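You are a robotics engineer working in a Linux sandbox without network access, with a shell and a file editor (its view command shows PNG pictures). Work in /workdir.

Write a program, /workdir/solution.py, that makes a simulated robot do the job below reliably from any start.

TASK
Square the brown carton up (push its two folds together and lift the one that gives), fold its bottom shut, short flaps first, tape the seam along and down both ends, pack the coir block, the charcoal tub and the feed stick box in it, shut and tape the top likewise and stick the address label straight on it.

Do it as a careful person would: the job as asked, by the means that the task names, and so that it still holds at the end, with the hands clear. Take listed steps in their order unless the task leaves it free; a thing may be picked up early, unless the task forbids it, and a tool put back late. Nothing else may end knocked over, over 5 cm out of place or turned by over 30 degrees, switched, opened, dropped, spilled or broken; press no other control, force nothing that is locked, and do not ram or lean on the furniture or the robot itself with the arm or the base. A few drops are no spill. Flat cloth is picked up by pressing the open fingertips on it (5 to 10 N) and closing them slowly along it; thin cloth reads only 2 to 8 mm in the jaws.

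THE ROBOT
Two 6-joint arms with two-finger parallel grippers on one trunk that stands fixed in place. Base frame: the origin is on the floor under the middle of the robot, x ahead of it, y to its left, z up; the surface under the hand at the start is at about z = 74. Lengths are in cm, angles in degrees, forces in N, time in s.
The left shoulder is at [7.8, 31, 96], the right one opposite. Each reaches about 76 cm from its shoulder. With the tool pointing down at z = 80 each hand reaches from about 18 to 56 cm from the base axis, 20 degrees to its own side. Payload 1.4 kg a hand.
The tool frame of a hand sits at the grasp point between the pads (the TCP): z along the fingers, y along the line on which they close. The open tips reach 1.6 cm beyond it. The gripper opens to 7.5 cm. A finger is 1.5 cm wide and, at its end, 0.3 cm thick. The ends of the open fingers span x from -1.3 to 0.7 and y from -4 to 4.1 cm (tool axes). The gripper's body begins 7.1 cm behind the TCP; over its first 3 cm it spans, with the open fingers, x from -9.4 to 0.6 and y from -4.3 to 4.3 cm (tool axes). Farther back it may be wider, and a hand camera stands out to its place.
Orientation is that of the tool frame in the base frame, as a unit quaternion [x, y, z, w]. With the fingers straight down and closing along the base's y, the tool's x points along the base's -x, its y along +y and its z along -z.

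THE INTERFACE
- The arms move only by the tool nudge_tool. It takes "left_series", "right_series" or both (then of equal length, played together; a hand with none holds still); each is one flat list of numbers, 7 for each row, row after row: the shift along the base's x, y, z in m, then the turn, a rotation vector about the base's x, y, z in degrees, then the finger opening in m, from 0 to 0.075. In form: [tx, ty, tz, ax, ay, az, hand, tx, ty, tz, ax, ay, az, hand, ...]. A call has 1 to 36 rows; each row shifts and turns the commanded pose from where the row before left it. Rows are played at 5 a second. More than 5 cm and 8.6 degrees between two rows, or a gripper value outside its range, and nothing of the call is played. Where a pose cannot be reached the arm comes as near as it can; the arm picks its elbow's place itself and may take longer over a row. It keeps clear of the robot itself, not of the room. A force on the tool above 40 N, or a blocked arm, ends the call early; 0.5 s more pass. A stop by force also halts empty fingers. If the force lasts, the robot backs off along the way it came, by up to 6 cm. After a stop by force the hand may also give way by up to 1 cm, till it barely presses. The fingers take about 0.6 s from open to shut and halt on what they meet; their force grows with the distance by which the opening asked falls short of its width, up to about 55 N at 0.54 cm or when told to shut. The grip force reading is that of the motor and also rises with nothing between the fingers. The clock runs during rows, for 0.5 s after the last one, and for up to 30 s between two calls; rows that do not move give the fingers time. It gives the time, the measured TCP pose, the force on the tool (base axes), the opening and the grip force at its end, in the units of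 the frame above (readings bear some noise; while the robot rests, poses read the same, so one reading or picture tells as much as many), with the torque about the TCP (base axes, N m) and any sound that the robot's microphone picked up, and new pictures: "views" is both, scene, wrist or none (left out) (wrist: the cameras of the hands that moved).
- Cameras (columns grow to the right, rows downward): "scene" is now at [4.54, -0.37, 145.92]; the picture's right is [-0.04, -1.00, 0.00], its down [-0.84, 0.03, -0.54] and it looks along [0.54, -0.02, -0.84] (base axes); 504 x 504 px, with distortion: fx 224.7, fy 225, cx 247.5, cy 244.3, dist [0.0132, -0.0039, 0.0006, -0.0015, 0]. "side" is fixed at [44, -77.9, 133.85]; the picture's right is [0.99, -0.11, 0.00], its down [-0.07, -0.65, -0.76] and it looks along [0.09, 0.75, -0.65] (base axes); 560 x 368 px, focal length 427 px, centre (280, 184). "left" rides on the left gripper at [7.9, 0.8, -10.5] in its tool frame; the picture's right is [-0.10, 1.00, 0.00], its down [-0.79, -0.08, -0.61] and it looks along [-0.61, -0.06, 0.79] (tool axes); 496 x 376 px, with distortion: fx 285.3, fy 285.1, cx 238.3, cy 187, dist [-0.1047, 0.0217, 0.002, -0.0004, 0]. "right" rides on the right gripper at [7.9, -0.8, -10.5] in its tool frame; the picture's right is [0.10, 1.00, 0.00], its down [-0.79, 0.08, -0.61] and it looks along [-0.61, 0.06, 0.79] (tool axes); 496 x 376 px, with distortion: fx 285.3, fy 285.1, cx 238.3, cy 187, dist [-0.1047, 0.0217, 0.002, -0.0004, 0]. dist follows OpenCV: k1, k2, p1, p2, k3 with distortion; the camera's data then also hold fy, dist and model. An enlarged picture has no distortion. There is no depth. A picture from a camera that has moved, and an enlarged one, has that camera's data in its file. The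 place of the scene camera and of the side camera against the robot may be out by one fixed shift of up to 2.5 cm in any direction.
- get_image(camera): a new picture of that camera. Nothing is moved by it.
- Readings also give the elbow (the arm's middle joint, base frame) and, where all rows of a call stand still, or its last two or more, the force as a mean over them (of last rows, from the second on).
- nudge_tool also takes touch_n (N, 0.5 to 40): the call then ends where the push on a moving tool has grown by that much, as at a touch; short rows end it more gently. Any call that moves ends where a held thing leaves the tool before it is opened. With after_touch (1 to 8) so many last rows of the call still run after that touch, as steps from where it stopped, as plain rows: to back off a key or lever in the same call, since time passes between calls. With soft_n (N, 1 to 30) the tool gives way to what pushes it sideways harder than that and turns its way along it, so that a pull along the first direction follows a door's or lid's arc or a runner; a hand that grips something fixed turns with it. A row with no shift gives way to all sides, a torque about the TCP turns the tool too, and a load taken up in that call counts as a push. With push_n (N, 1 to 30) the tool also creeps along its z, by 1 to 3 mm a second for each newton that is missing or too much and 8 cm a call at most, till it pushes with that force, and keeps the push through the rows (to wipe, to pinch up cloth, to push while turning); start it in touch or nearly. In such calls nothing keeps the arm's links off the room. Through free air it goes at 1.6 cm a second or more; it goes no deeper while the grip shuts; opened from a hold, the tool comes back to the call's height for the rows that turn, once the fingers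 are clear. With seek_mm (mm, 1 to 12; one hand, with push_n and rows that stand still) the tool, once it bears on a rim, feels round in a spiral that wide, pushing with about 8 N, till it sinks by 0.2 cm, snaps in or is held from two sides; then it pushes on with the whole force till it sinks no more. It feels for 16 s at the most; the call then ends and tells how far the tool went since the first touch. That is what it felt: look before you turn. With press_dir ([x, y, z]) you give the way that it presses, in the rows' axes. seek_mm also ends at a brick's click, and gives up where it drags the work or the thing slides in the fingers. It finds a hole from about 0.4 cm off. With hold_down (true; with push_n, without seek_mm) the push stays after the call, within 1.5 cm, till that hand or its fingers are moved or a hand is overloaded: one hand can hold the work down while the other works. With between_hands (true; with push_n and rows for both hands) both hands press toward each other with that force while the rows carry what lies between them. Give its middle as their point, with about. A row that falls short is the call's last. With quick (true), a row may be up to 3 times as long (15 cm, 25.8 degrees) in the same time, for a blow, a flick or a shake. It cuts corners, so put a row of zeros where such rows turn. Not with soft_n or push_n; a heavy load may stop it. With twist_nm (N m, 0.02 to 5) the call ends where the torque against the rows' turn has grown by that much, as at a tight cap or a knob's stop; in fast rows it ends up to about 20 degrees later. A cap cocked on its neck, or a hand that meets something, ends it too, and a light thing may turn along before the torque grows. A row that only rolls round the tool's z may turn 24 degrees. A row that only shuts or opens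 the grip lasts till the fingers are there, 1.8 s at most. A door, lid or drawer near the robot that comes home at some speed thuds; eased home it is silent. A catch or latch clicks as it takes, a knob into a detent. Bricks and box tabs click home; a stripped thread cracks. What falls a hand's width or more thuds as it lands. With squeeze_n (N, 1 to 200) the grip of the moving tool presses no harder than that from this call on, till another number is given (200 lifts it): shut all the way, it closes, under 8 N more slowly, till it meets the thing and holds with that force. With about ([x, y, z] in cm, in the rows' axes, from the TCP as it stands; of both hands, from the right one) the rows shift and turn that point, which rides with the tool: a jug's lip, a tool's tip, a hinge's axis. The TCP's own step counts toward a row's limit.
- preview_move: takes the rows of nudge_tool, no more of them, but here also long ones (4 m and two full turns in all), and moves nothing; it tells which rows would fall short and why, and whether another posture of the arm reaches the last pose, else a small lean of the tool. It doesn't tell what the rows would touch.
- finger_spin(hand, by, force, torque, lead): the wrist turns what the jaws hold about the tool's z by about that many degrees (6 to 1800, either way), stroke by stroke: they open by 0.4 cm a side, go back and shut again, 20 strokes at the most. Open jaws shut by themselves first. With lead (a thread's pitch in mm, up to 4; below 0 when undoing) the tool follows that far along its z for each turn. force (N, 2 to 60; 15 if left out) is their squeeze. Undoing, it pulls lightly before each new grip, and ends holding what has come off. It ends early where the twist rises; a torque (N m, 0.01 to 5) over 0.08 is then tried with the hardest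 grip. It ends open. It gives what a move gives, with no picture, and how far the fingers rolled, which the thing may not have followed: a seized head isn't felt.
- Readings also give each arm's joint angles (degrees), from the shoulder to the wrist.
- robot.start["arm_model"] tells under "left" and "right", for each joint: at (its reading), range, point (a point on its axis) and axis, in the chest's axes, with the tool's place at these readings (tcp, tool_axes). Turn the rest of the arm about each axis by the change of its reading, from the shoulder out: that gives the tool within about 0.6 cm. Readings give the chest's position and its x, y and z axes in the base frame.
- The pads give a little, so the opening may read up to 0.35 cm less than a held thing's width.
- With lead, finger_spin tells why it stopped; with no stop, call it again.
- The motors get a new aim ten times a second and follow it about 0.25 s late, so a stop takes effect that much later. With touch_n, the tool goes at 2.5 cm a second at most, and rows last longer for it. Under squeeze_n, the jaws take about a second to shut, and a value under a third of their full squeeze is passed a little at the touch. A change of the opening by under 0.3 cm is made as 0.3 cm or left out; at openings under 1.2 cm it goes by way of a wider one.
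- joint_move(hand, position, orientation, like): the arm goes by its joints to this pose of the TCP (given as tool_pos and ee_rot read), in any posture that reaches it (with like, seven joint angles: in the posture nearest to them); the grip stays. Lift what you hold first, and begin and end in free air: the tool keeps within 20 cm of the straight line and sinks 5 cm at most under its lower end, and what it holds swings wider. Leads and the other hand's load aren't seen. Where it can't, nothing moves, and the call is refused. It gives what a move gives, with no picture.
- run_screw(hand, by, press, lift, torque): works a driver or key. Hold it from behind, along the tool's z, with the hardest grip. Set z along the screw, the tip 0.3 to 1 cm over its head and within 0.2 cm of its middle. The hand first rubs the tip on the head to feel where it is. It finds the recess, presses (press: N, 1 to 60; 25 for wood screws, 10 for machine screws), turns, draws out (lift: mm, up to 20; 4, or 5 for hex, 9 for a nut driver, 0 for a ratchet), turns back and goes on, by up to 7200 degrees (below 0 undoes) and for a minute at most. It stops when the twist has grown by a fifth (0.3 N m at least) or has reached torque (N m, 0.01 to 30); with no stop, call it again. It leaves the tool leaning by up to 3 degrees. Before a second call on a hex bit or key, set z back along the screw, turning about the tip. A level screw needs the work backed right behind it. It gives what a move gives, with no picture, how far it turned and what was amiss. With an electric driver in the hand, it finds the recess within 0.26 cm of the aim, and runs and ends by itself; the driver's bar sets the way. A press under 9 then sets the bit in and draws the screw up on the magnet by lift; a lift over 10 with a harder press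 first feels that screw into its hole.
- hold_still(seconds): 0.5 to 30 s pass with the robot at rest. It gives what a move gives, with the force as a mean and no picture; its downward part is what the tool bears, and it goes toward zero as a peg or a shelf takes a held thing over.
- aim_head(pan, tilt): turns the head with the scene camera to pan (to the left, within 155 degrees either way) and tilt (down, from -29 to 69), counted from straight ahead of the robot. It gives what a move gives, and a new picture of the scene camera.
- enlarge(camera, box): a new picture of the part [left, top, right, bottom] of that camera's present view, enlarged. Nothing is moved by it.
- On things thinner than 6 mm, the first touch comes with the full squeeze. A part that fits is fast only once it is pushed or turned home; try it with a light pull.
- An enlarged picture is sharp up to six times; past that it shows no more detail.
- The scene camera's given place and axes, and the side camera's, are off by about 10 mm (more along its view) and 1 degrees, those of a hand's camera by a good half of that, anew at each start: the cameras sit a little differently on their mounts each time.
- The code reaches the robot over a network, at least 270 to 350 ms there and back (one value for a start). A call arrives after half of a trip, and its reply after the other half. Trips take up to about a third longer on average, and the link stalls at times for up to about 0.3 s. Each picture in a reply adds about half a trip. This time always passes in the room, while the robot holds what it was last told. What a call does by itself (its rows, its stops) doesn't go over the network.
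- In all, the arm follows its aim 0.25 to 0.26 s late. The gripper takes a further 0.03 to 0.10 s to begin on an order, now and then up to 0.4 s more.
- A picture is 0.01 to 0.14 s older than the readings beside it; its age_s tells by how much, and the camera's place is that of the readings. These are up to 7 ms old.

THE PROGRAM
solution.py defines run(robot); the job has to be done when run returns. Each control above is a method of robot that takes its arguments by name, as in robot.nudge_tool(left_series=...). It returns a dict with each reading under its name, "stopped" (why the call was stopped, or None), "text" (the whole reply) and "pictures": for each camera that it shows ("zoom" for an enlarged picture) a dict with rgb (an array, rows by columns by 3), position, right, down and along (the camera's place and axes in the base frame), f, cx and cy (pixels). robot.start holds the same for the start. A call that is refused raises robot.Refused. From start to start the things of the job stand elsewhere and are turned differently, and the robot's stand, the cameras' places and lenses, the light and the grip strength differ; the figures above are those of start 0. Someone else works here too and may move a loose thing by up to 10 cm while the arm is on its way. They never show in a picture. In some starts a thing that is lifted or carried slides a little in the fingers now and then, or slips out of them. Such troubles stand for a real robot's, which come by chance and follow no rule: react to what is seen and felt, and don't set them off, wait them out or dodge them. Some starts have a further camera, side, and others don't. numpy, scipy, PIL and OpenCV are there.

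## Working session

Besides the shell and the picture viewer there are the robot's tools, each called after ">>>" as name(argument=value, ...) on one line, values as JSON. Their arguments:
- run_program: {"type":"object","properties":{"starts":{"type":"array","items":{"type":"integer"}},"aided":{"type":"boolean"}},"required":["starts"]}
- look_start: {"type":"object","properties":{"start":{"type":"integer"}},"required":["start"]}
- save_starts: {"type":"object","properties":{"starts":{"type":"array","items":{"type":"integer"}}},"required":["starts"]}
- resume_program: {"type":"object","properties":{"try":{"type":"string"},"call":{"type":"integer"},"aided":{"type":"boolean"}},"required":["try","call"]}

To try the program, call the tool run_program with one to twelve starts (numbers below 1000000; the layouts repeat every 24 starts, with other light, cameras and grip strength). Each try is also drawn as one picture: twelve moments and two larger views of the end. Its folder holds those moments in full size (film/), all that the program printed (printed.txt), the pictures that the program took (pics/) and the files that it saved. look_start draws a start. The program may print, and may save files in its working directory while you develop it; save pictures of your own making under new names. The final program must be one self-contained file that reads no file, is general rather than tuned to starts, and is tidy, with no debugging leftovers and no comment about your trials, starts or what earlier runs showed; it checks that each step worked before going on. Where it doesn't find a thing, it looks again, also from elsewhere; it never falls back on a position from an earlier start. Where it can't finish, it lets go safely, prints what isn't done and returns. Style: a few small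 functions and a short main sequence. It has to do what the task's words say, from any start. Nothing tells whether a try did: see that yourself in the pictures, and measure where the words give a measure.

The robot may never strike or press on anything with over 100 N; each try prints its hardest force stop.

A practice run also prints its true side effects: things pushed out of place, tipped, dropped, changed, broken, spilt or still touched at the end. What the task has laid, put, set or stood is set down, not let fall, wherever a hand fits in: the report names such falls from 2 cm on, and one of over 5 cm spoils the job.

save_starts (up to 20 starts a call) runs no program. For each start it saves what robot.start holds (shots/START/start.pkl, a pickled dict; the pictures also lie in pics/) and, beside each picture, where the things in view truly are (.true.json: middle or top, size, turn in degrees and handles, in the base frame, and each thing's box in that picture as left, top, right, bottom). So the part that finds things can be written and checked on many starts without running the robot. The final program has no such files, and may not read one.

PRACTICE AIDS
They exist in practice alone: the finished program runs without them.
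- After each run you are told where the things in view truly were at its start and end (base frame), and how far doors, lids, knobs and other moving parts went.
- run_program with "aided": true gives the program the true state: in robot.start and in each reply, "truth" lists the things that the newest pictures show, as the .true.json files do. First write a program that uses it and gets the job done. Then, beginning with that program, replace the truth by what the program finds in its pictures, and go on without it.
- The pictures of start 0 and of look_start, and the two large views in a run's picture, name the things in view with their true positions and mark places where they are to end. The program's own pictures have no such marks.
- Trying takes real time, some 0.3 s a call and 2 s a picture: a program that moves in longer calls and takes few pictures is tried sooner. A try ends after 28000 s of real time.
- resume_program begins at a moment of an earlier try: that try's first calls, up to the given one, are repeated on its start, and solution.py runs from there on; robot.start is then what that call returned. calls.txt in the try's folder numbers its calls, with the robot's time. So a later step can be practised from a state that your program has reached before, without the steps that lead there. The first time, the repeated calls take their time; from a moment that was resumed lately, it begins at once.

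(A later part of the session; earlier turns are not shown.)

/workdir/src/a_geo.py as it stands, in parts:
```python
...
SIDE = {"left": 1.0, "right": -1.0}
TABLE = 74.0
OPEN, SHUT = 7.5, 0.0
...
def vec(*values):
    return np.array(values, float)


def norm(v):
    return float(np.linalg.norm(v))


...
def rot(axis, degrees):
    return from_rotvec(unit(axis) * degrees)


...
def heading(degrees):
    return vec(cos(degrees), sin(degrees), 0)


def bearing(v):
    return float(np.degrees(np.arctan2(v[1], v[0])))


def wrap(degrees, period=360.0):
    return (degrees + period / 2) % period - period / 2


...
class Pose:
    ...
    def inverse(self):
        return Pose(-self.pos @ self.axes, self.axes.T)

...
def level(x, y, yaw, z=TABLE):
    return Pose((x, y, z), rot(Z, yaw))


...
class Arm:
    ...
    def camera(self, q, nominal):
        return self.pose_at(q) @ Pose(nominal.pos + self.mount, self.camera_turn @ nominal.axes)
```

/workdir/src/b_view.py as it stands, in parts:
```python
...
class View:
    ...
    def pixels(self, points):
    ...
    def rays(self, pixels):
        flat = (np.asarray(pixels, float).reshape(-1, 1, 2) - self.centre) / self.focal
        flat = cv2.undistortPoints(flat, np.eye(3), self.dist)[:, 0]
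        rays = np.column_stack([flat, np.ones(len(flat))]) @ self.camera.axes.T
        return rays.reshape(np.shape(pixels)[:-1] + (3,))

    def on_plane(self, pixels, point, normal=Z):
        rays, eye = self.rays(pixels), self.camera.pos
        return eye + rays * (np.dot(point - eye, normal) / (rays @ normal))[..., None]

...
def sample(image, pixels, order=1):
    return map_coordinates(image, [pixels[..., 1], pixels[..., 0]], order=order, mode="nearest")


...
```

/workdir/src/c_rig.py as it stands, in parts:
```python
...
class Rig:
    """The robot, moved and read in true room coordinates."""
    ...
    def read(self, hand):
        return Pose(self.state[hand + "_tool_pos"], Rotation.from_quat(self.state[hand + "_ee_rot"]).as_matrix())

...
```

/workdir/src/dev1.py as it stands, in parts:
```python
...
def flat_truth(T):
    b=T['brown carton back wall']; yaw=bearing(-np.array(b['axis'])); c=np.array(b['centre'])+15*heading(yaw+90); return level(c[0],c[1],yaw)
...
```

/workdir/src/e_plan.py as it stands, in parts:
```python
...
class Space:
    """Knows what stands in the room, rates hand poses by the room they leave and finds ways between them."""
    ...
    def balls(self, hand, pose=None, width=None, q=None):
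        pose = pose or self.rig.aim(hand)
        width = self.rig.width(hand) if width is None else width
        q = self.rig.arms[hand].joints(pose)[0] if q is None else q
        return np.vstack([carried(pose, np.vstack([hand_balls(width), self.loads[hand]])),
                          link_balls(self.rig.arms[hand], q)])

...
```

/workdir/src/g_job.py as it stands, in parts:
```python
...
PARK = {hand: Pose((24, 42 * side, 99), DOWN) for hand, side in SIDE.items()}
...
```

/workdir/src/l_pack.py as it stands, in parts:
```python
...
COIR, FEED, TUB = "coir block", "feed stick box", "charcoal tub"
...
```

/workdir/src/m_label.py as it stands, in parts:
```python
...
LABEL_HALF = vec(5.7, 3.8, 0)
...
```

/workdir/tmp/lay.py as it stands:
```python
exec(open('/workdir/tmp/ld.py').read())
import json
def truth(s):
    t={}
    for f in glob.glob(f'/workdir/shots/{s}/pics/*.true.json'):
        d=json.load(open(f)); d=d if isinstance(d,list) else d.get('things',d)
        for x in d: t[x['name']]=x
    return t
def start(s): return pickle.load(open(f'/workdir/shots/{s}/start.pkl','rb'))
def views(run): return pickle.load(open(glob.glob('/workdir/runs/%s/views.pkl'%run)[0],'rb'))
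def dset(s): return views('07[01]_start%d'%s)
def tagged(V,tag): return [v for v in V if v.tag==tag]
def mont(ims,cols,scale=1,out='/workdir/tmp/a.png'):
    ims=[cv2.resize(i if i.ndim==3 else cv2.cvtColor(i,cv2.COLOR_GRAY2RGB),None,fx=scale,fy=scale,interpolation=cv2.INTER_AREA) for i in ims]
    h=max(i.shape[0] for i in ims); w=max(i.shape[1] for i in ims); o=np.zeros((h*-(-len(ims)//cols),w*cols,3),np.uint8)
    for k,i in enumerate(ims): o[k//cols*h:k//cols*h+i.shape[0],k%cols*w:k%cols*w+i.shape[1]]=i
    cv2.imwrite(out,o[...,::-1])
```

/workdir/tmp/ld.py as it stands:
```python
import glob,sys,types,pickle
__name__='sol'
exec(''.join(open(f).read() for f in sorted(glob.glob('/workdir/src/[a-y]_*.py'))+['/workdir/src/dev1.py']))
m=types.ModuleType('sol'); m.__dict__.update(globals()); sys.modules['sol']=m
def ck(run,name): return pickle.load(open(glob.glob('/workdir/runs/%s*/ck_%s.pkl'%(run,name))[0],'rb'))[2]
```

```bash
cd /workdir; cat tmp/e_old0.py; echo ------; cat tmp/e_square.py; echo -----; cat tmp/e.py; echo ----; cat tmp/dry.py
```

```text
def init(job):
    job.edge=29; job.space.things.pop('green tape gun'); expect_gun(job,level(46.9,-49,5)); job.home=job.gun; job.place=vec(43,-20,30)
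def up(job): stand_up(job,('back',BOTTOM),job.place)
def pre(job): crease(job,('left',BOTTOM)); crease(job,('right',BOTTOM))
def probe(job,h): show(job.rig,'probe',h); see(job,side=True)
def shorts(job): push_flaps(job,SHORT,BOTTOM)
def overb(job): overbend(job,('left',BOTTOM)); overbend(job,('right',BOTTOM))
def longs(job): assert DRY or min(job.carton.flaps[w,BOTTOM] for w in SHORT)>82; crease(job,('front',BOTTOM)); crease(job,('back',BOTTOM))
def gunturn(job): job.park('left'); lay_gun_ready(job)
def gs(job,tag):
    if DRY: return
    rig=job.rig; F=job.seam; g=F.inverse()@rig.pose('right')@job.gun_grip.inverse()
    print(tag,'roller',g@ROLLER,'lean %.0f'%np.degrees(np.arctan2(-g.axes[1,0],-g.axes[2,0])),'F',(rig.force('right')@F.axes).round(0),'L',tipof(rig,'left',F),(rig.force('left')@F.axes).round(0),(rig.state['stopped'] or '')[:50],[l for l in rig.state['text'].split('\n') if 'heard' in l])
def gunpick(job,end=BOTTOM):
    take_gun(job,TAPING_GRIP); see(job); job.seam=F=seam_frame(job.carton,end); job.space.travel('right',gun_pose(job,F,-16,-5,-22)); gs(job,'ready')
def first(job,end=BOTTOM):
    F=job.seam; job.held=hold_flaps(job,F,end); gs(job,'held'); see(job); job.seam=F=seam_frame(job.carton,end) if not DRY else F
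    job.seam=tape_first_end(job,F) if not DRY else (roll_along(job,F,[(0,1.2,0,0,0)]),F)[1]; gs(job,'half'); see(job)
def hold2(job):
    lift_off(job,job.held); job.held=hold_carton(job,job.seam); gs(job,'hold2'); see(job,side=True)
def second(job):
    F=job.seam
    job.along=tape_last_end(job,F) if not DRY else 12.5; gs(job,'down'); see(job)
def cut(job):
    F=job.seam
    for l in(35,25,15): roll_along(job,F,[(job.along,-5.5,l,-5,0)]); gs(job,'cut')
    roll_along(job,F,[(15,-5.5,20,0,0),(16,3,20,0,0),(0,6,0,0,0)],1.5); gs(job,'off'); lift_off(job,job.held); see(job)
    job.park('left'); job.space.travel('right',job.gun@job.gun_grip+Z*10); see(job,side=True)
def leave(job): leave_gun(job,job.gun)
def flip(job): lay_over(job,(45,-20,20))
def up2(job): stand_up(job,('front',TOP),job.place)
def probe2(job,c):
    if DRY: return
    print('want',c.stance().round(1)); job.expect(c); see(job,side=True); st(job.rig,'   ',job.carton.pose)
def flip(job): tip_over(job,(49,-17,25))
def up2(job): tip_over(job,job.place)
def goods(job):
    job.goods={}
    for n in SIZES: p=job.space.things[n][0][0]; expect_good(job,n,level(*p.pos[:2],bearing(p.axes[:,0])))
    job.park(); see_good(job,COIR)
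def pcoir(job): pack(job,COIR,1)
def pfeed(job): pack(job,FEED,-1)
def ptub(job): pack(job,TUB,1)
def inhand(job,h,name,tag=''):
    if DRY: return
    rig=job.rig; t=T(rig,h); p=rig.pose(h)
    print(tag,'w',rig.width(h),'gf',rig.state[h+'_gripper_force'],'F',rig.force(h),*([p.inverse()@t[name]['centre'],'yaw',t[name]['yaw'],round(bearing(p.axes[:,0])),'tilt',t[name].get('tilt')] if name in t else ['unseen']))
def near(job): bring_near(job,COIR)
def slip(job):
    rig=job.rig; g=good_grip(COIR,2.5,15); pose=like_poses(COIR,job.goods[COIR])[0]
    pose=job.space.best(like_poses(COIR,job.goods[COIR]), lambda pose: grasp_rooms(job,"right",COIR,pose@g),'')
    take_good(job,'right',COIR,pose,g); inhand(job,'right',COIR,'lift')
    p=rig.aim('right')
    for k in range(4):
        rig.move({'right':[p+Z*4,p-Z*3,p]},speed=2); inhand(job,'right',COIR,'bob')
    for k in range(3):
        rig.move({'right':[p.turned(rot(Z,-40),p@-WRIST_TO_TCP),p]},speed=3); inhand(job,'right',COIR,'turn')
def slip(job):
    rig=job.rig; g=good_grip(COIR,2.5,15); S=job.space
    pose=job.space.best(like_poses(COIR,job.goods[COIR]), lambda pose: grasp_rooms(job,"right",COIR,pose@g),'')
    take_good(job,'right',COIR,pose,g); inhand(job,'right',COIR,'lift')
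    w=S.way('right',way_in(job.carton,COIR,1,8)[0]@g,5.2); print(len(w))
    for k in range(0,len(w),6):
        ok=rig.move({'right':w[k:k+6]},speed=3); inhand(job,'right',COIR,'%d %s'%(k,rig.pose('right').pos))
        if not ok: break
def tpre(job): crease(job,('left',TOP)); crease(job,('right',TOP))
def tshorts(job): push_flaps(job,SHORT,TOP)
def toverb(job): overbend(job,('left',TOP)); overbend(job,('right',TOP))
def tlongs(job): assert DRY or min(job.carton.flaps[w,TOP] for w in SHORT)>80; crease(job,('front',TOP)); crease(job,('back',TOP))
def ttape(job): tape_seam(job,TOP); job.park(); see_carton(job)
def ghome(job): move_gun(job,[job.home]); job.park()
def tpress(job): push_flaps(job,LONG,TOP)
def lnear(job):
    rig,space=job.rig,job.space
    expect_label(job,level(62.9,12,7,81.5)); boxes=space.boxes()
    pose=lambda o: job.label@label_grip(*o)
    o=job.lo=space.best(product(range(0,41,5),(1,-1)),lambda o:[space.room('left',pose(o),boxes,3,touch=(pose(o)@TIP,5)),space.room('left',drawn_back(pose(o),6),boxes,3)],'take the label',lambda o:abs(o[0]-10)/30)
    space.travel('left',drawn_back(pose(o),6),width=3,rest=2); rig.look('left')
    rig.move({'left':pose(o)},speed=1,rest=2); show(rig,'at','left'); rig.look('left'); lz(job)
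def lz(job,c=None,h=9):
    if DRY: return
    rig=job.rig; c=job.label@vec(-3,0,0) if c is None else c; rig.zoom(box(c,h)); t={t['name']:t for t in rig.robot.log[-1][3].get('truth') or []}
    t.update(sidezoom(rig,c,h))
    print('  ',t.get('address label'))
def ltake(job):
    rig=job.rig; p=job.label@label_grip(*job.lo); d=job.label.axes[:,0]
    rig.set_grip('left',SHUT); show(rig,'shut','left'); rig.look('left')
    for k in (1,2,3):
        rig.move({'left':p-d*3.5*k+Z*2*k},speed=.6,rest=2); show(rig,'pull','left'); extra(rig); lz(job,rig.pose('left')@vec(0,0,4))
    rig.look('left')
def llay(job):
    if not DRY: job.rig.zoom(np.array([(72,-12,80),(72,10,80),(80,0,100)]))
    see_carton(job); job.held=lay_label(job,job.lo[1])
def lrub(job): rub_label(job,job.held); see_carton(job)
------
G0=level(46.9,-49,5); ROLLER=vec(14.2,-5.1,3.0)
def grasp(t,x=-5.5): return Pose((x,-1.7,2.6),tool_axes(vec(sin(t),0,-cos(t)),-X))
def gun_at(p,d,lean):
    gx=-(Z*cos(lean)+d*sin(lean)); gy=-d*cos(lean)+Z*sin(lean)
    return placed(p,np.column_stack([gx,gy,cross(gx,gy)]),ROLLER)
def gs(job,tag):
    rig=job.rig; g=rig.pose('right')@job.g.inverse(); a=rig.aim('right')@job.g.inverse()
    print(tag,'roller',g@ROLLER,'cmd',a@ROLLER,'F',rig.force('right').round(0),'T',rig.state['right_torque'],'w',rig.width('right'),(rig.state['stopped'] or '')[:50]); extra(rig)

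def ease(job):
    rig,S=job.rig,job.space; F=job.flat; c=Carton(F); L,R=rig.arms['left'],rig.arms['right']
    LA=tool_axes(vec(sin(32),-.15,-cos(32)),Y); hold=lambda u,w:tip(F,(u,0,w),LA)
    RA=tool_axes(vec(0,sin(8),-cos(8)),-X)
    at=lambda th,d:tip(F,(-3,-11-15*cos(th)-.2+d,max(.15,15*sin(th)-.3-th/70)),RA)
    push=lambda th,f:R.pressing(at(th,0),F.axes@vec(0,f,2*(th>3)))
    S.travel('right',at(0,-1)+Z*8,width=0); rig.move({'right':at(0,-1)+Z*1},speed=2); rig.move({'right':at(0,-1)-Z*1.5},speed=.3,touch_n=7); st(rig,'table',F,'right')
    S.travel('left',hold(-13.8,4),width=0); rig.move({'left':hold(-13.8,-1.5)},speed=.3,touch_n=7); z0=tipof(rig,'left',F)[2]; st(rig,'table',F,'left')
    H=lambda f:L.pressing(hold(-12.0,z0+.3),F.axes@vec(0,-f,-16))
    rig.move({'left':[hold(-13.8,z0+.65),hold(-12.0,z0+.65),hold(-12.0,z0+.2),H(0)]},speed=.4,rest=2); st(rig,'hold',F,'left')
    rig.move({'right':[at(0,-1),push(0,7)],'left':[H(0),H(3)]},speed=.5,rest=1); st(rig,'push',F)
    for a,b in((4,30),(30,60),(60,85)):
        rig.move({'right':[push(th,np.interp(th,(20,60),(7,3))) for th in np.linspace(a,b,7)]},speed=.6,rest=1); st(rig,'arc%d'%b,F); see(job)
    rig.move({'right':[at(70,0),at(55,0),at(36,0),at(36,-2.5)+Z*3],'left':[H(2),H(0),H(0),H(0)]},speed=1); rig.move({'left':[hold(-12,.5),hold(-13.5,2),hold(-17,5)]},speed=1); see(job,'released')
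    assert job.carton.angle>8 or DRY
BACK=vec(-2.2,0,-.2)


def bend(job,top,shift):
    rig,S=job.rig,job.space; c=job.carton; F=c.pose; th0=c.angle; L,R=rig.arms['left'],rig.arms['right']
    RA=tool_axes(vec(0,sin(40),-cos(40)),-X); UP=TIP+vec(0,1.5,0)*np.sign(RA[1,1])
    slide=lambda th:-shift*min(1,max(0,(th-th0)/(95-th0)))
    LA=lambda th:tool_axes(vec(.3,0,0)+rot(X,-np.interp(th,(40,90,110),(20,40,50)))@-Z,-X)
    left=lambda th,f,d=0:L.pressing(tip(F,(-1,11.1+.3/sin(th)-.9/np.tan(np.radians(th))+slide(th)-d,1.3),LA(th)),F.axes@vec(0,-f,0))
    over=lambda th:np.interp(th,(35,50,70,90,110),(4,3.3,2.5,2,1.5))
    height=lambda th:.7+15*sin(th)
    right=lambda th,f,d=0,z=None:R.pressing(tip(F,(-1,-11-15*cos(th)+over(th)+slide(th)+d,z or height(th)),RA,UP),F.axes@vec(0,f,0))
    S.travel('left',left(th0,0,-1)+Z*8,width=0); rig.move({'left':left(th0,0,-1)},speed=1.5)
    S.travel('right',right(th0,0,-6)+Z*2,width=3); rig.move({'right':[right(th0,0,-5)+Z*.6,right(th0,0,-1)+Z*.3]},speed=1.5); st(rig,'at',F); see(job,'at',side=True)
    ths=np.linspace(th0,108,16)
    rig.move({'left':[left(t,2) for t in ths],'right':[right(t,2,0,height(min(t,90))) for t in ths]},speed=.8,rest=1); st(rig,'sq',F); see(job,'108',side=True)
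    rig.move({'right':[right(111,1),right(116,0),right(116,0)],'left':[left(110,0),left(110,0,-2),left(110,0,-5)+Z*2]},speed=.8)
    rig.move({'left':left(110,0,-13)+Z*16}); see(job,'left off')
    rig.move({'right':[right(a,0) for a in np.linspace(116,top,6)]},speed=.8,rest=2); st(rig,'top',F,'right'); see(job,'top')
    rig.move({'right':[right(a,0) for a in np.linspace(top,95,8)]+[right(95,0,-3)+Z*4]},speed=1.2)
    see(job,'released')
def square(job): bend(job,142,8)
-----
AREA=np.array([(x,y,74) for x in(17,88) for y in(-68,32)])
def collect(job):
    rig=job.rig; rig.move(PARK,speed=4); TAG[0]='whole'; rig.face_table(); TAG[0]='area'; v=rig.zoom(AREA); t={**rig.whole.truth,**v.truth}
    if DRY: t={t['name']:t for t in rig.robot.start['truth']}
    carton=flat_truth(t); S=Survey(rig,carton); TAG[0]='flat'
    ok=[S.add(rig.zoom(carton@(FLAT_CORNERS*1.25)),45)]; TAG[0]='survey'
    for h in ('right','left'):
        views=[]
        for k,pose in enumerate(survey_poses(rig,h,S.carton@FLAT_MIDDLE,7)):
            travel(rig,h,pose,rest=2); v=rig.look(h); views.append(v)
            if DRY: continue
            if k in(0,3,6): find_mount(rig.arms[h],views); rig.locate(v)
            ok.append(S.add(v,66 if k<2 else 36))
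        travel(rig,h,PARK[h])
    job.flat=S.carton; print('flat',S.carton,'true',carton,''.join('.x'[not o] for o in ok))
    for n,h in((COIR,11),(FEED,11),(TUB,11),('address label',14),('green tape gun',20)):
        if n in t: TAG[0]=n; rig.zoom(box(t[n]['centre'],h))
    for v in VIEWS: v.raw=v.camera; rig.locate(v)
----
"""dry run of solution.py on a kinematic mock (no contacts; pictures are the start's)"""
import sys,os,pickle,copy,numpy as np
os.makedirs('/tmp/dry',exist_ok=True); os.chdir('/tmp/dry')
g={'__name__':'sol'}; exec(compile(open('/workdir/solution.py').read(),'solution.py','exec'),g); globals().update({k:v for k,v in g.items() if k[0]!='_'})
g['DRY']=True
def _fake():
    g['_n']=g.get('_n',0)+1
    return g['_n']
_rp=g['roller_place']; g['roller_place']=lambda job,seam:(lambda p:p+vec(0,3*(p[2]>0),-3*(p[1]>11.5)))(_rp(job,seam))
class Refused(Exception): pass
class Mock:
    Refused=Refused
    def __init__(s):
        g['_reg']()
        if g['_RESUME']: n,s.s0,job=pickle.load(open(g['_RESUME'],'rb')); st=job.rig.state
        else: st=s.s0=pickle.load(open('/workdir/shots/%s/start.pkl'%(sys.argv[1] if sys.argv[1:] else 0),'rb'))
        import glob,json
        s.truth=list({x['name']:x for f in glob.glob('/workdir/shots/%s/pics/*.true.json'%(sys.argv[1] if sys.argv[1:] else 0)) for d in [json.load(open(f))] for x in (d if isinstance(d,list) else d.get('things',d))}.values())
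        st=dict(st,truth=s.truth); s.start=dict(st); s.st=dict(st)
        s.p={h:(job.rig.sent[h] if g['_RESUME'] else Pose(st[h+'_tool_pos'],Rotation.from_quat(st[h+'_ee_rot']).as_matrix())) for h in SIDE}
    def out(s,**k):
        for h,p in s.p.items(): s.st[h+'_tool_pos']=list(p.pos); s.st[h+'_ee_rot']=list(Rotation.from_matrix(p.axes).as_quat())
        s.st.update(stopped=None,text=''); return dict(s.st,**k)
    def nudge_tool(s,**k):
        text=''
        for h in SIDE:
            if h+'_series' in k:
                R=np.reshape(k[h+'_series'],(-1,7)); assert 1<=len(R)<=36
                for r in R:
                    assert norm(r[:3])<=.05 and norm(r[3:6])<=8.6,('row too long',r)
                    s.p[h]=Pose(s.p[h].pos+r[:3]*100,from_rotvec(r[3:6])@s.p[h].axes); q,m=joints_for(h,s.p[h])
                    if m<-2.5 and not text: text='!'; print('   DRY: limit',h,q.round(0),round(m))
                s.st[h+'_gripper_width']=R[-1,6]*100; s.st['t']+=len(R)*.2/(1+('left_series' in k and 'right_series' in k))
        return s.out()
    def get_image(s,camera): return s.out(pictures={camera:s.s0['pictures'][camera]})
    def enlarge(s,camera,box): return s.out(pictures={'zoom':s.s0['pictures'][camera]})
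    def aim_head(s,**k): return s.get_image('scene')
    def __getattr__(s,n): return lambda **k: s.out()
import io,contextlib
b=io.StringIO()
with contextlib.redirect_stdout(b): g['run'](Mock())
o=b.getvalue().split('\n'); tb=[i for i,l in enumerate(o) if 'Traceback' in l or l.startswith('  File')]
print('\n'.join([l for l in (o[:tb[0]] if tb else o) if 'DRY' in l or l.startswith('--') or '+v' in sys.argv]+(o[tb[0]:] if tb else [])))
```

```bash
cd /workdir; cat > tmp/t.py <<'E'
exec(open('/workdir/tmp/lay.py').read())
ims=[]
for s in (0,2,9,13,17,21):
    V=dset(s); v=tagged(V,'area')[0]; print(s,v.rgb.shape,v.focal,[ (x.tag,x.rgb.shape) for x in V if x.tag not in('survey',)]); ims.append(v.rgb)
mont(ims,3,1)
for k,x in truth(0).items(): print(k,{a:b for a,b in x.items() if a not in('name','box')})
E
python tmp/t.py
```

```text
0 (504, 504, 3) [367.9 367.9] [('whole', (504, 504, 3)), ('area', (504, 504, 3)), ('flat', (504, 504, 3)), ('coir block', (504, 504, 3)), ('feed stick box', (504, 504, 3)), ('charcoal tub', (504, 504, 3)), ('address label', (504, 504, 3)), ('green tape gun', (504, 504, 3))]
2 (504, 504, 3) [368. 368.] [('whole', (504, 504, 3)), ('area', (504, 504, 3)), ('flat', (504, 504, 3)), ('coir block', (504, 504, 3)), ('feed stick box', (504, 504, 3)), ('charcoal tub', (504, 504, 3)), ('address label', (504, 504, 3)), ('green tape gun', (504, 504, 3))]
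9 (504, 504, 3) [368. 368.] [('whole', (504, 504, 3)), ('area', (504, 504, 3)), ('flat', (504, 504, 3)), ('coir block', (504, 504, 3)), ('feed stick box', (504, 504, 3)), ('charcoal tub', (504, 504, 3)), ('address label', (504, 504, 3)), ('green tape gun', (504, 504, 3))]
13 (504, 504, 3) [367.8 367.8] [('whole', (504, 504, 3)), ('area', (504, 504, 3)), ('flat', (504, 504, 3)), ('coir block', (504, 504, 3)), ('feed stick box', (504, 504, 3)), ('charcoal tub', (504, 504, 3)), ('address label', (504, 504, 3)), ('green tape gun', (504, 504, 3))]
17 (504, 504, 3) [367.8 367.8] [('whole', (504, 504, 3)), ('area', (504, 504, 3)), ('flat', (504, 504, 3)), ('coir block', (504, 504, 3)), ('feed stick box', (504, 504, 3)), ('charcoal tub', (504, 504, 3)), ('address label', (504, 504, 3)), ('green tape gun', (504, 504, 3))]
21 (504, 504, 3) [368. 368.] [('whole', (504, 504, 3)), ('area', (504, 504, 3)), ('flat', (504, 504, 3)), ('coir block', (504, 504, 3)), ('feed stick box', (504, 504, 3)), ('charcoal tub', (504, 504, 3)), ('address label', (504, 504, 3)), ('green tape gun', (504, 504, 3))]
coir block {'centre': [48.6, 3.6, 75.8], 'size': [10.0, 5.2, 3.6], 'yaw': 7.0, 'tilt': 0, 'foot_top_z': [74.0, 77.6]}
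brown carton inside {'top': [40.8, -13.5, 81.8], 'size': [20.8, 13.8], 'yaw': -93.0}
charcoal tub {'centre': [68.4, -2.0, 76.8], 'size': [5.2, 5.2, 5.6], 'yaw': -6.0, 'tilt': 0, 'foot_top_z': [74.0, 79.6]}
feed stick box {'centre': [50.8, 15.9, 75.5], 'size': [8.5, 4.8, 3.0], 'yaw': -97.0, 'tilt': 0, 'foot_top_z': [74.0, 77.0]}
address label {'centre': [62.9, 12.0, 81.5], 'size': [7.6, 11.4, 0.0], 'yaw': -83.0, 'tilt': 0, 'foot_top_z': [81.4, 81.6]}
brown carton back bottom flap {'centre': [35.5, -28.2, 75.1], 'handles': [[32.3, -31.6, 75.1]], 'moves': 'turns', 'axis': [-0.06, -1.0, 0.0], 'pivot': [39.3, -28.4, 75.1], 'now': 0.0, 'shut_open': [90.0, 0.0]}
brown carton front bottom flap {'centre': [36.3, -13.2, 74.2], 'handles': [[33.6, -9.5, 74.2]], 'moves': 'turns', 'axis': [0.06, 1.0, 0.0], 'pivot': [40.2, -13.4, 74.2], 'now': 0.0, 'shut_open': [90.0, 0.0]}
brown carton right bottom flap {'centre': [35.7, -31.7, 74.4], 'handles': [[32.8, -29.1, 74.4]], 'moves': 'turns', 'axis': [0.06, 1.0, -0.03], 'pivot': [39.5, -31.9, 74.4], 'now': -0.0, 'shut_open': [90.0, 0.0]}
brown carton left bottom flap {'centre': [36.9, -9.7, 74.8], 'handles': [[33.8, -12.0, 74.9]], 'moves': 'turns', 'axis': [-0.06, -1.0, 0.03], 'pivot': [40.8, -10.0, 74.8], 'now': 0.0, 'shut_open': [90.0, 0.0]}
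brown carton back wall {'centre': [44.4, -28.7, 75.1], 'moves': 'turns', 'axis': [-1.0, 0.06, 0.0], 'pivot': [43.7, -39.7, 74.9], 'now': 178.0, 'shut_open': [90.0, 0.0]}
brown carton right wall {'centre': [44.1, -32.2, 74.4], 'moves': 'turns', 'axis': [-1.0, 0.06, 0.0], 'pivot': [44.6, -24.7, 74.3], 'now': 2.0, 'shut_open': [90.0, 0.0]}
brown carton left wall {'centre': [45.4, -10.2, 74.8], 'moves': 'turns', 'axis': [-1.0, 0.06, 0.0], 'pivot': [45.0, -17.7, 74.9], 'now': 2.0, 'shut_open': [90.0, 0.0]}
brown carton back top flap {'centre': [53.2, -29.2, 75.1], 'handles': [[56.2, -29.4, 75.1]], 'moves': 'turns', 'axis': [0.06, 1.0, 0.0], 'pivot': [49.4, -29.0, 75.1], 'now': 0.0, 'shut_open': [90.0, 0.0]}
brown carton front top flap {'centre': [54.1, -14.2, 74.2], 'handles': [[57.1, -14.4, 74.2]], 'moves': 'turns', 'axis': [-0.06, -1.0, 0.0], 'pivot': [50.3, -14.0, 74.2], 'now': 0.0, 'shut_open': [90.0, 0.0]}
brown carton left top flap {'centre': [53.9, -10.7, 74.8], 'handles': [[56.9, -10.9, 74.8]], 'moves': 'turns', 'axis': [0.06, 1.0, -0.03], 'pivot': [50.1, -10.5, 74.8], 'now': 0.0, 'shut_open': [90.0, 0.0]}
green tape gun {'centre': [46.9, -49.0, 76.9], 'size': [30.7, 12.5, 5.8], 'yaw': 5.0, 'tilt': 0, 'foot_top_z': [74.0, 79.8], 'handles': [[37.8, -51.5, 76.9]]}
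```

View /workdir/tmp/a.png

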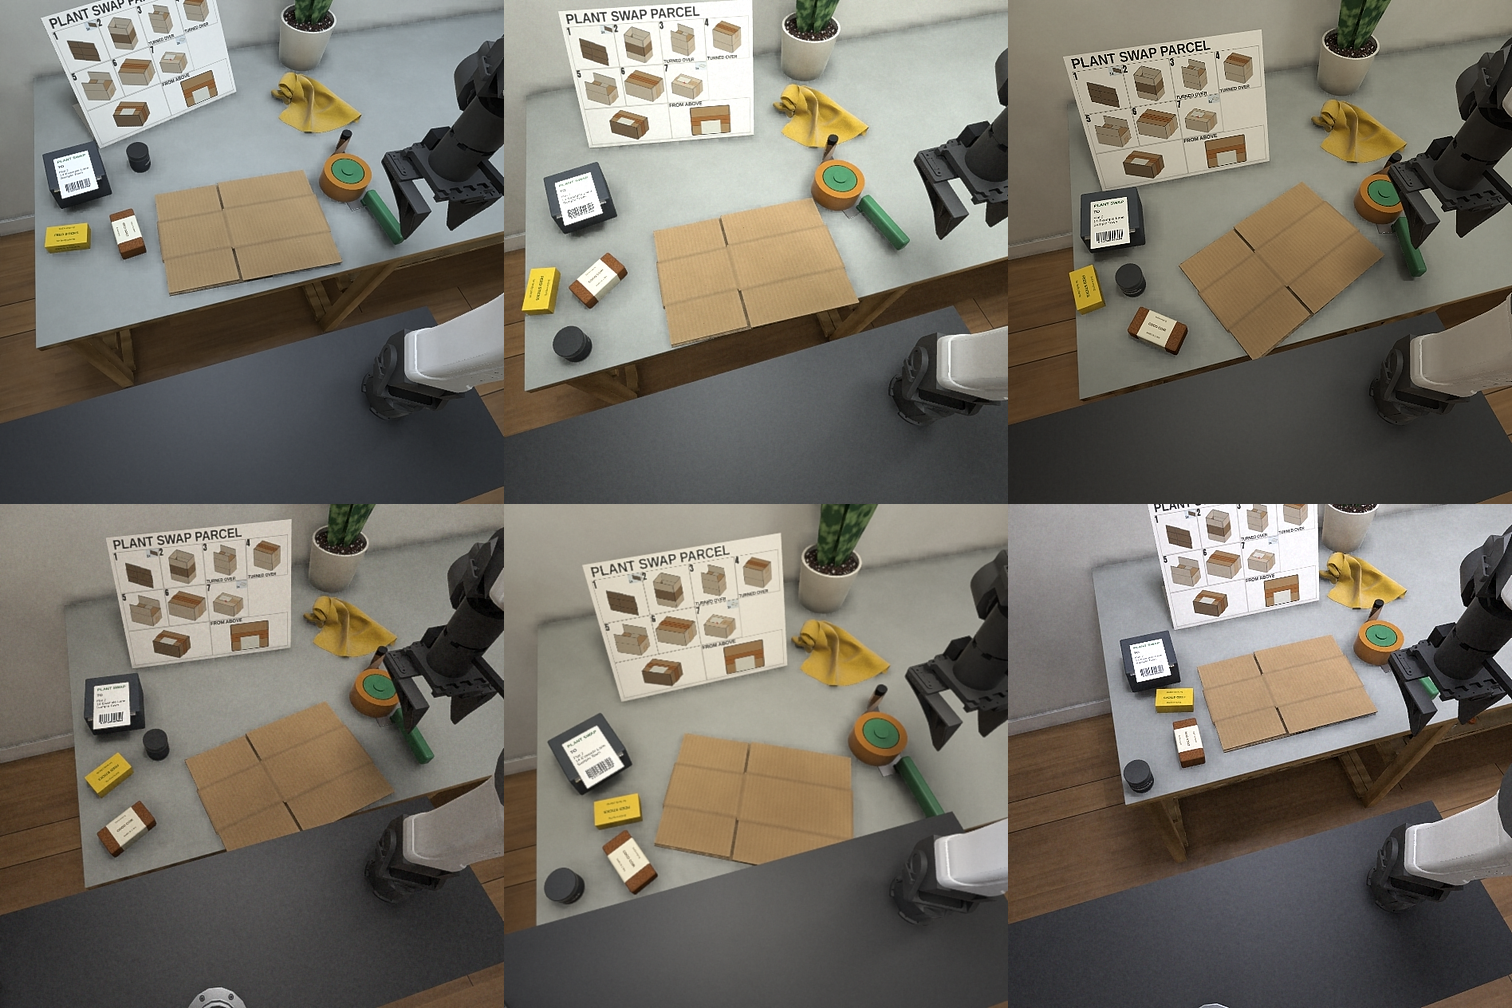

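```bash
cd /workdir; cat > tmp/t.py <<'E'
exec(open('/workdir/tmp/lay.py').read())
ims=[]
for s in (0,2,9):
    V=dset(s)
    for n in (COIR,FEED,'address label','green tape gun'):
        ims.append(tagged(V,n)[0].rgb)
mont(ims,4,.7)
E
python tmp/t.py
```

```text
(no output)
```

View /workdir/tmp/a.png

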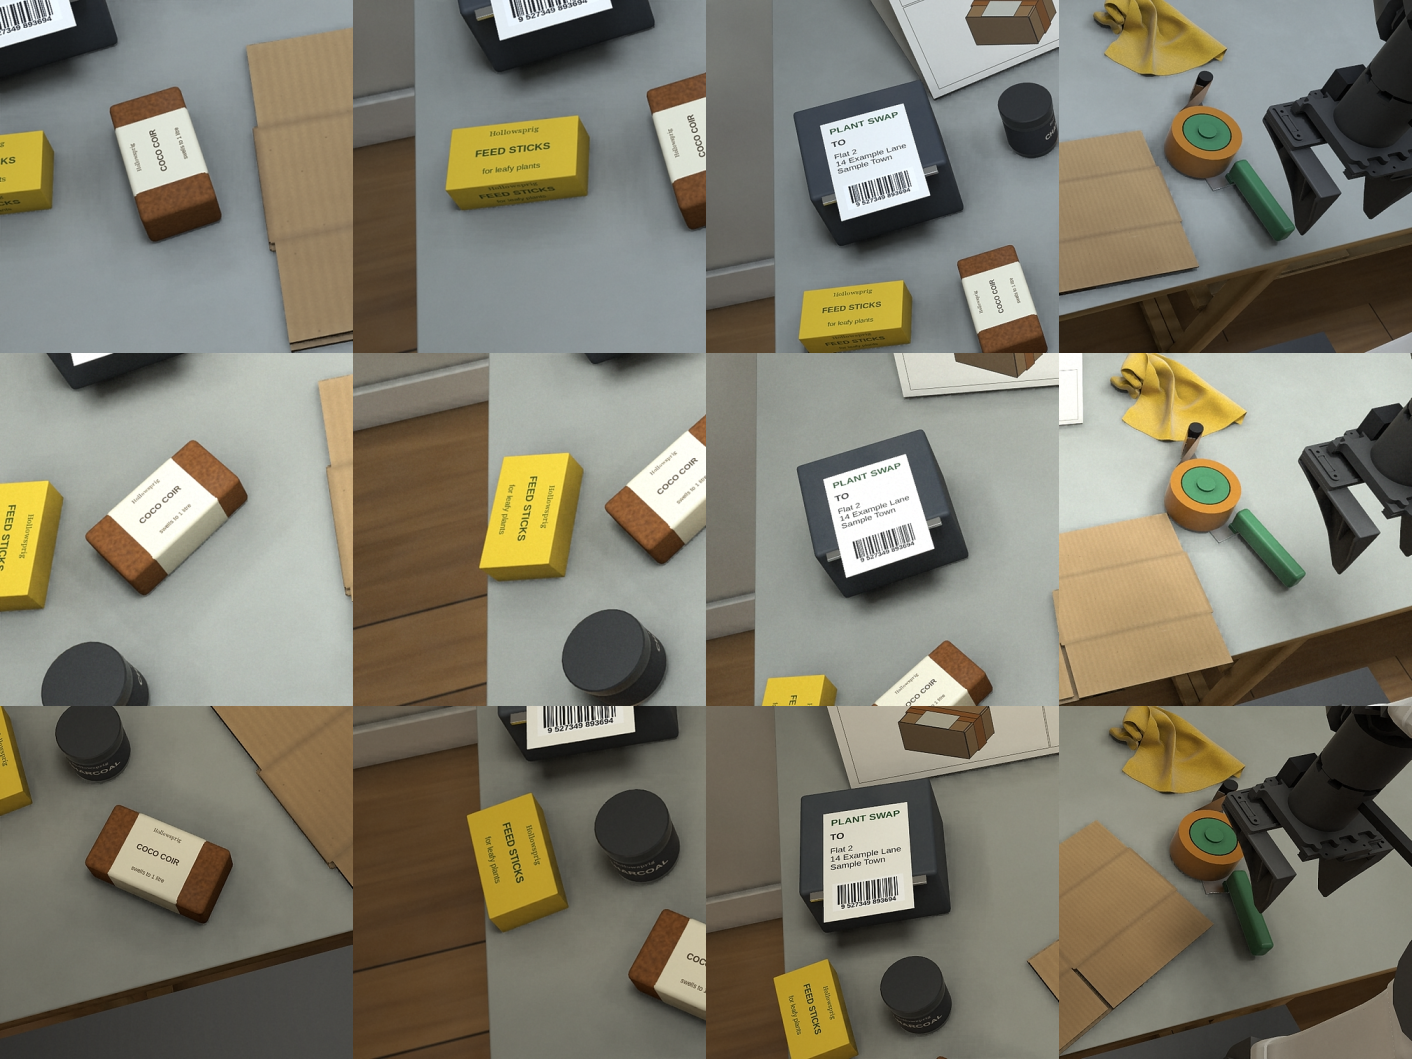

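```bash
cd /workdir; cat > tmp/t.py <<'E'
exec(open('/workdir/tmp/lay.py').read())
def neutral(rgb):
    p=rgb[::4,::4].reshape(-1,3).astype(float)+3; p=p[(p.max(1)<250)]; p=p[p.max(1)>0.6*np.percentile(p.max(1),90)]
    sat=np.ptp(np.log(p),axis=1); return np.median(p[sat<=np.median(sat)],0)
for s in range(0,24,2):
    V=dset(s); w=V[0]; out=[]
    for v in V:
        if v.source=='scene':
            g=np.stack(np.meshgrid(np.arange(20,480,8),np.arange(20,480,8)),-1).reshape(-1,2).astype(float)
            px=w.pixels(v.camera.pos+50*v.rays(g)); out.append(np.median(sample(v.rgb[...,1].astype(float),g)/(sample(w.rgb[...,1].astype(float),px)+.01)))
    print(s,np.array(out), 'area',neutral(V[1].rgb))
    for h in SIDE:
        N=np.array([neutral(v.rgb) for v in V if v.source==h])
        if len(N): print('     ',h,N[:,1].round(0),np.log(N[:,0]/N[:,1]).round(2),np.log(N[:,1]/N[:,2]).round(2))
E
python tmp/t.py
```

```text
0 [1.   1.   0.97 0.95 0.95 0.95 0.95 0.94] area [157. 163. 164.]
      left [181. 173. 166. 146. 162. 169. 159.] [ 0.   -0.01  0.    0.02 -0.01 -0.01  0.02] [0.04 0.04 0.04 0.05 0.03 0.04 0.04]
      right [159. 152. 177. 161. 161. 178. 167.] [ 0.01  0.   -0.01  0.03  0.05 -0.02 -0.01] [0.02 0.03 0.02 0.02 0.02 0.02 0.02]
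2 [1.   0.98 0.98 0.98 0.98 0.97 0.87 0.98] area [195. 202. 193.]
      left [200. 204. 215. 220. 198. 227. 229.] [ 0.03  0.07  0.1  -0.01  0.   -0.02 -0.01] [0.16 0.22 0.05 0.04 0.1  0.03 0.04]
      right [201. 213. 209. 211. 214. 202. 230.] [0.14 0.11 0.05 0.09 0.03 0.15 0.01] [0.27 0.07 0.07 0.06 0.06 0.27 0.03]
4 [1.   0.95 0.95 0.96 0.95 0.95 0.87 0.95] area [191. 197. 187.]
      left [187. 204. 219. 205. 199. 177. 219.] [0.05 0.05 0.04 0.07 0.04 0.04 0.04] [0.11 0.1  0.1  0.11 0.09 0.1  0.1 ]
      right [195. 202. 205. 195. 181. 196. 199.] [0.09 0.02 0.02 0.02 0.02 0.03 0.03] [0.16 0.11 0.11 0.11 0.1  0.1  0.12]
6 [1.   0.94 0.95] area [178. 178. 165.]
      right [172.] [0.02] [0.07]
8 [1.   0.99 0.95 0.93 0.93 0.93 0.86 0.93] area [158. 173. 173.]
      left [186. 190. 192. 181. 181. 194. 199.] [ 0.01 -0.01 -0.01  0.03  0.05  0.    0.01] [0.01 0.01 0.   0.07 0.07 0.01 0.02]
      right [178. 204. 192. 171. 185. 205. 183.] [0.02 0.02 0.02 0.06 0.04 0.01 0.01] [0.04 0.03 0.04 0.05 0.05 0.03 0.03]
10 [1.   1.   0.98 0.98 0.98 0.98 0.97 0.98] area [165. 168. 160.]
      left [176. 175. 179. 176. 185. 170. 181.] [0.09 0.01 0.1  0.01 0.02 0.03 0.02] [0.1  0.08 0.11 0.08 0.09 0.08 0.09]
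      right [153. 182. 161. 176. 171. 188. 167.] [0.11 0.07 0.14 0.05 0.12 0.04 0.04] [0.09 0.09 0.11 0.08 0.12 0.08 0.08]
12 [1.   0.99 0.92 0.93 0.93 0.92 0.93 0.93] area [144. 143. 130.]
      left [175. 158. 169. 179. 169. 165. 176.] [0.   0.   0.   0.   0.01 0.02 0.  ] [0.09 0.09 0.09 0.09 0.1  0.1  0.09]
      right [161. 151. 149. 162. 178. 172. 174.] [0.02 0.03 0.05 0.02 0.02 0.02 0.03] [0.1  0.1  0.14 0.1  0.09 0.1  0.1 ]
14 [1.   0.96 0.96] area [197. 186. 168.]
      left [215.] [0.05] [0.1]
      right [188. 180. 184. 197. 203. 196. 184.] [ 0.07  0.03  0.03  0.    0.02 -0.01  0.03] [0.09 0.09 0.1  0.08 0.09 0.08 0.08]
16 [1.   0.96 0.95 0.94 0.94 0.94 0.88 0.92] area [196. 202. 199.]
      left [196. 208. 220. 196. 206. 213. 203.] [-0.09 -0.1  -0.1   0.02 -0.1  -0.1  -0.09] [-0.01 -0.02 -0.01  0.16 -0.01 -0.01 -0.01]
      right [192. 176. 197. 170. 193. 196. 219.] [ 0.04 -0.01 -0.01 -0.01  0.    0.01 -0.01] [ 0.01 -0.01 -0.02 -0.01 -0.01 -0.01 -0.02]
18 [1.   0.97 0.95 0.92 0.92 0.92 0.92 0.92] area [147. 145. 127.]
      left [175. 184. 175. 180. 186. 164. 169.] [-0.01 -0.01 -0.01 -0.01 -0.01 -0.01 -0.01] [0.1  0.11 0.1  0.1  0.1  0.11 0.1 ]
      right [140. 155. 150. 145. 154. 168. 131.] [0.06 0.02 0.02 0.03 0.03 0.03 0.05] [0.14 0.11 0.11 0.12 0.12 0.11 0.12]
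20 [1.   0.96 0.97] area [202. 208. 198.]
      right [206.] [0.11] [0.09]
22 [1.   0.99 0.97 1.   1.   1.   0.94 0.99] area [189. 190. 182.]
      left [218. 220. 189. 226. 194. 197. 185.] [ 0.01 -0.02 -0.03 -0.03  0.01 -0.01 -0.02] [0.05 0.04 0.04 0.04 0.04 0.04 0.04]
      right [189. 210. 190. 196. 194. 212. 226.] [0.09 0.05 0.18 0.04 0.13 0.08 0.02] [0.09 0.08 0.31 0.09 0.14 0.07 0.07]
```

```bash
cd /workdir; cat > src/b_wshape.py <<'E'


# ---------------------------------------------------------------- finding things by colour and shape

# Red over green, green over blue and brightness, as logarithms, against the table's grey.
COLOURS = {"plain": (0, 0, 0), "card": (0.2, 0.28, -0.25), "brown": (0.44, 0.44, -0.75), "yellow": (0.15, 0.9, 0.05),
           "orange": (0.39, 0.72, -0.3), "green": (-0.42, 0.26, -0.6), "dark": (-0.02, -0.05, -1.25)}


def tints(rgb):
    red, green, blue = np.moveaxis(np.log(rgb.astype(np.float32) + 3), -1, 0)
    return np.stack([red - green, green - blue, green], -1)


def grey_tint(rgb):
    """The tint of the picture's bright, colourless parts."""
    pixels = rgb[::4, ::4].reshape(-1, 3)
    pixels = pixels[(pixels.max(1) < 250) & (pixels.max(1) > 0.6 * np.percentile(pixels.max(1), 90))]
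    tint = tints(pixels if len(pixels) else rgb[0])
    strength = abs(tint[:, :2]).sum(1)
    return np.median(tint[strength <= np.percentile(strength, 40)], 0)


def box_points(low, high):
    return np.array(list(product(*zip(low, high))), float)


def drum_points(x, y, radius, low, high):
    return np.array([vec(x, y, z) + radius * heading(a) for a in range(0, 360, 20) for z in (low, high)])


def outline(view, points):
    return cv2.convexHull(np.round(view.pixels(points)).astype(np.int32))


def covered(view, balls=(), boxes=()):
    """Marks the pixels that these balls and boxes take up."""
    mask = np.zeros(view.rgb.shape[:2], np.uint8)
    for ball in balls:
        depth = (view.camera.inverse() @ ball[:3])[2]
        if depth > ball[3] + 1.5:
            middle = tuple(int(value) for value in view.pixels(ball[:3]))
            cv2.circle(mask, middle, int(view.focal[0] * (1.15 * ball[3] + 0.4) / depth), 1, -1)
    for pose, half in boxes:
        cv2.fillConvexPoly(mask, outline(view, pose @ box_points(-half - 0.3, half + 0.3)), 1)
    return mask > 0


class Sight:
    """For each colour, how much each pixel of a picture speaks for it (1) or against it (-1)."""

    def __init__(self, view, hidden):
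        self.view, self.seen = view, ~hidden
        tint = tints(cv2.GaussianBlur(view.rgb, (0, 0), 0.8)) - view.grey
        tint[..., 2] = tint[..., 2].clip(-1.3, 0.1)
        apart = {name: np.linalg.norm((tint - colour) * (1, 0.7, 0.25), axis=2) for name, colour in COLOURS.items()}
        self.evidence = {name: (np.min([apart[o] for o in apart if o != name], 0) - own).clip(-0.08, 0.08) / 0.08 * self.seen
                         for name, own in apart.items()}

    def paint(self, shape, pose):
        """The part of the picture that the shape takes up, and which of its parts lies at each pixel."""
        hulls = [outline(self.view, pose @ points) for points, _ in shape]
        corners = np.vstack(hulls)[:, 0]
        size = self.view.size.astype(int)
        low = np.clip(corners.min(0) - np.ptp(corners, axis=0) // 8, 0, size - 1)
        high = np.clip(corners.max(0) + np.ptp(corners, axis=0) // 8 + 1, low + 1, size)
        parts = np.zeros((high - low)[::-1], np.uint8)
        for number, hull in enumerate(hulls):
            cv2.fillConvexPoly(parts, hull - low.astype(np.int32), number + 1)
        return np.s_[low[1]:high[1], low[0]:high[0]], parts, max(1.0, cv2.contourArea(cv2.convexHull(corners)))

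    def score(self, shape, pose):
        window, parts, _ = self.paint(shape, pose)
        return sum(self.evidence[colour][window][parts == number + 1].sum() for number, (_, colour) in enumerate(shape))

    def quality(self, shape, pose):
        """Near 1 if the shape is in plain view, filled with its colours, and its main colour ends at its outline."""
        window, parts, area = self.paint(shape, pose)
        seen, width = self.seen[window], 1 + 2 * int(area ** 0.5 / 10)
        rim = (cv2.dilate(parts, np.ones((width, width))) > 0) & (parts == 0) & seen
        spill = self.evidence[shape[0][1]][window][rim].clip(0).sum() / max(1, rim.sum())
        return self.score(shape, pose) / max(((parts > 0) & seen).sum(), 0.5 * area) - spill

    def refine(self, shape, place, step=1.0):
        """Climbs from (x, y, yaw, z) to where the shape fits best."""
        place, size = np.array(place, float), np.ptp(np.vstack([points for points, _ in shape]), axis=0).max()
        best = self.score(shape, level(*place))
        while step > 0.03:
            trials = [place + step * vec(x, y, 150 * turn / size, 0) for x, y, turn in (*np.eye(3), *-np.eye(3))]
            scores = [self.score(shape, level(*trial)) for trial in trials]
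            if max(scores) > best:
                place, best = trials[np.argmax(scores)], max(scores)
            else:
                step /= 2
        return level(*place)

    def find(self, shape, yaws, allowed, z=TABLE, least=0.35):
        """The shape's best fit among the patches of its main colour, or None."""
        main = np.vstack([points for points, colour in shape if colour == shape[0][1]])
        middle, size = (main.min(0) + main.max(0)) / 2, np.ptp(main, axis=0).max()
        pixels = np.argwhere(self.evidence[shape[0][1]][::3, ::3] > 0.3)[:, ::-1] * 3.0
        if not len(pixels):
            return None
        points = self.view.on_plane(pixels, Z * (z + middle[2]))[self.view.rays(pixels)[:, 2] < -0.15, :2]
        cells, counts = np.unique(np.round(points / (size / 4)), axis=0, return_counts=True)
        spots = [vec(*cell * size / 4, z) for cell in cells[counts > 3]]
        places = [(*(spot - rot(Z, yaw) @ middle)[:2], yaw, z) for spot in spots if allowed(spot) for yaw in yaws]
        places.sort(key=lambda place: -self.quality(shape, level(*place)))
        poses = [self.refine(shape, place, size / 10) for place in places[:4]]
        poses = [pose for pose in poses if allowed(pose @ middle) and self.quality(shape, pose) > least]
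        return max(poses, key=lambda pose: self.quality(shape, pose), default=None)
E
cat > tmp/shapes.py <<'E'
def greys(V):
    G={}
    for v in V:
        L=G.setdefault(v.source,[])
        if len(L)<8: L.append(grey_tint(v.rgb))
        v.grey=vec(*np.percentile(np.array(L)[:,:2],25,axis=0),np.median(np.array(L)[:,2]))
SH={COIR:([(box_points((-5,-2.6,0),(5,2.6,3.6)),'brown'),(box_points((-2.7,-2.6,3.6),(2.7,2.6,3.6)),'plain')],range(0,180,30),TABLE),
 FEED:([(box_points((-4.25,-2.4,0),(4.25,2.4,3)),'yellow')],range(0,180,30),TABLE),
 TUB:([(drum_points(0,0,2.6,0,5.6),'dark')],[0],TABLE),
 'address label':([(box_points((-3.3,-6,-7.5),(8.5,6,0)),'dark'),(box_points(-LABEL_HALF,LABEL_HALF),'plain')],range(-45,46,30),81.5),
 'green tape gun':([(drum_points(3.75,.95,5.4,.4,5.4),'orange'),(drum_points(3.75,.95,3.8,5.4,5.6),'green'),(box_points((-15.3,-2.8,1.4),(-2.2,-.6,4.6)),'green')],range(-30,91,30),TABLE),
 'flat':([(box_points((-12.7,-26,0),(12.7,11,.8)),'card')],range(-60,61,20),TABLE)}
def tpose(n,t):
    if n=='flat': return flat_truth(t)
    x=t[n]; return level(*x['centre'][:2],x['yaw']+90*(n=='address label'),SH[n][2])
class R0: start=start(0)
rig0=Rig(R0); S0=Space(rig0)
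PB=np.vstack([S0.balls(h,PARK[h],OPEN) for h in SIDE])
def draw(v,shape,pose,im=None):
    im=v.rgb.copy() if im is None else im
    for p,c in shape: cv2.polylines(im,[outline(v,pose@p)],True,(255,0,0),1)
    return im
E
cat > tmp/t.py <<'E'
exec(open('/workdir/tmp/lay.py').read()); exec(open('/workdir/tmp/shapes.py').read())
import time
ims=[]
for s in range(24):
    V=dset(s); greys(V); v=V[1]; t=truth(s); t0=time.time()
    hid=covered(v,PB); si=Sight(v,hid); o=[]; im=v.rgb.copy(); im[hid]//=2
    for n,(sh,yaws,z) in SH.items():
        p=si.find(sh,yaws,lambda p:18<p[0]<78 and -72<p[1]<32,z); T_=tpose(n,t)
        if p is None: o.append('%s NONE(q%.2f)'%(n[:4],si.quality(sh,T_))); continue
        draw(v,sh,p,im)
        o.append('%s %4.1f %4.1f %3.0f q%.2f'%(n[:4],*(p.pos-T_.pos)[:2],wrap(bearing(p.axes[:,0])-bearing(T_.axes[:,0]),180)*(n!=TUB),si.quality(sh,p)))
    print('%2d'%s,' | '.join(o),'%.1fs'%(time.time()-t0)); ims.append(im)
mont(ims[:6],3)
E
python tmp/t.py
```

```text
 0 coir NONE(q0.59) | feed  0.2  0.5  -4 q0.74 | char  0.4  0.3  -0 q0.76 | addr -0.2  0.2   0 q0.76 | gree -0.3  0.4   2 q0.38 | flat  0.2  0.2   0 q0.92 0.7sTraceback (most recent call last):
  File "/workdir/tmp/t.py", line 8, in <module>
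    p=si.find(sh,yaws,lambda p:18<p[0]<78 and -72<p[1]<32,z); T_=tpose(n,t)
                                                                 ~~~~~^^^^^
  File "<string>", line 15, in tpose
KeyError: 'green tape gun'
```

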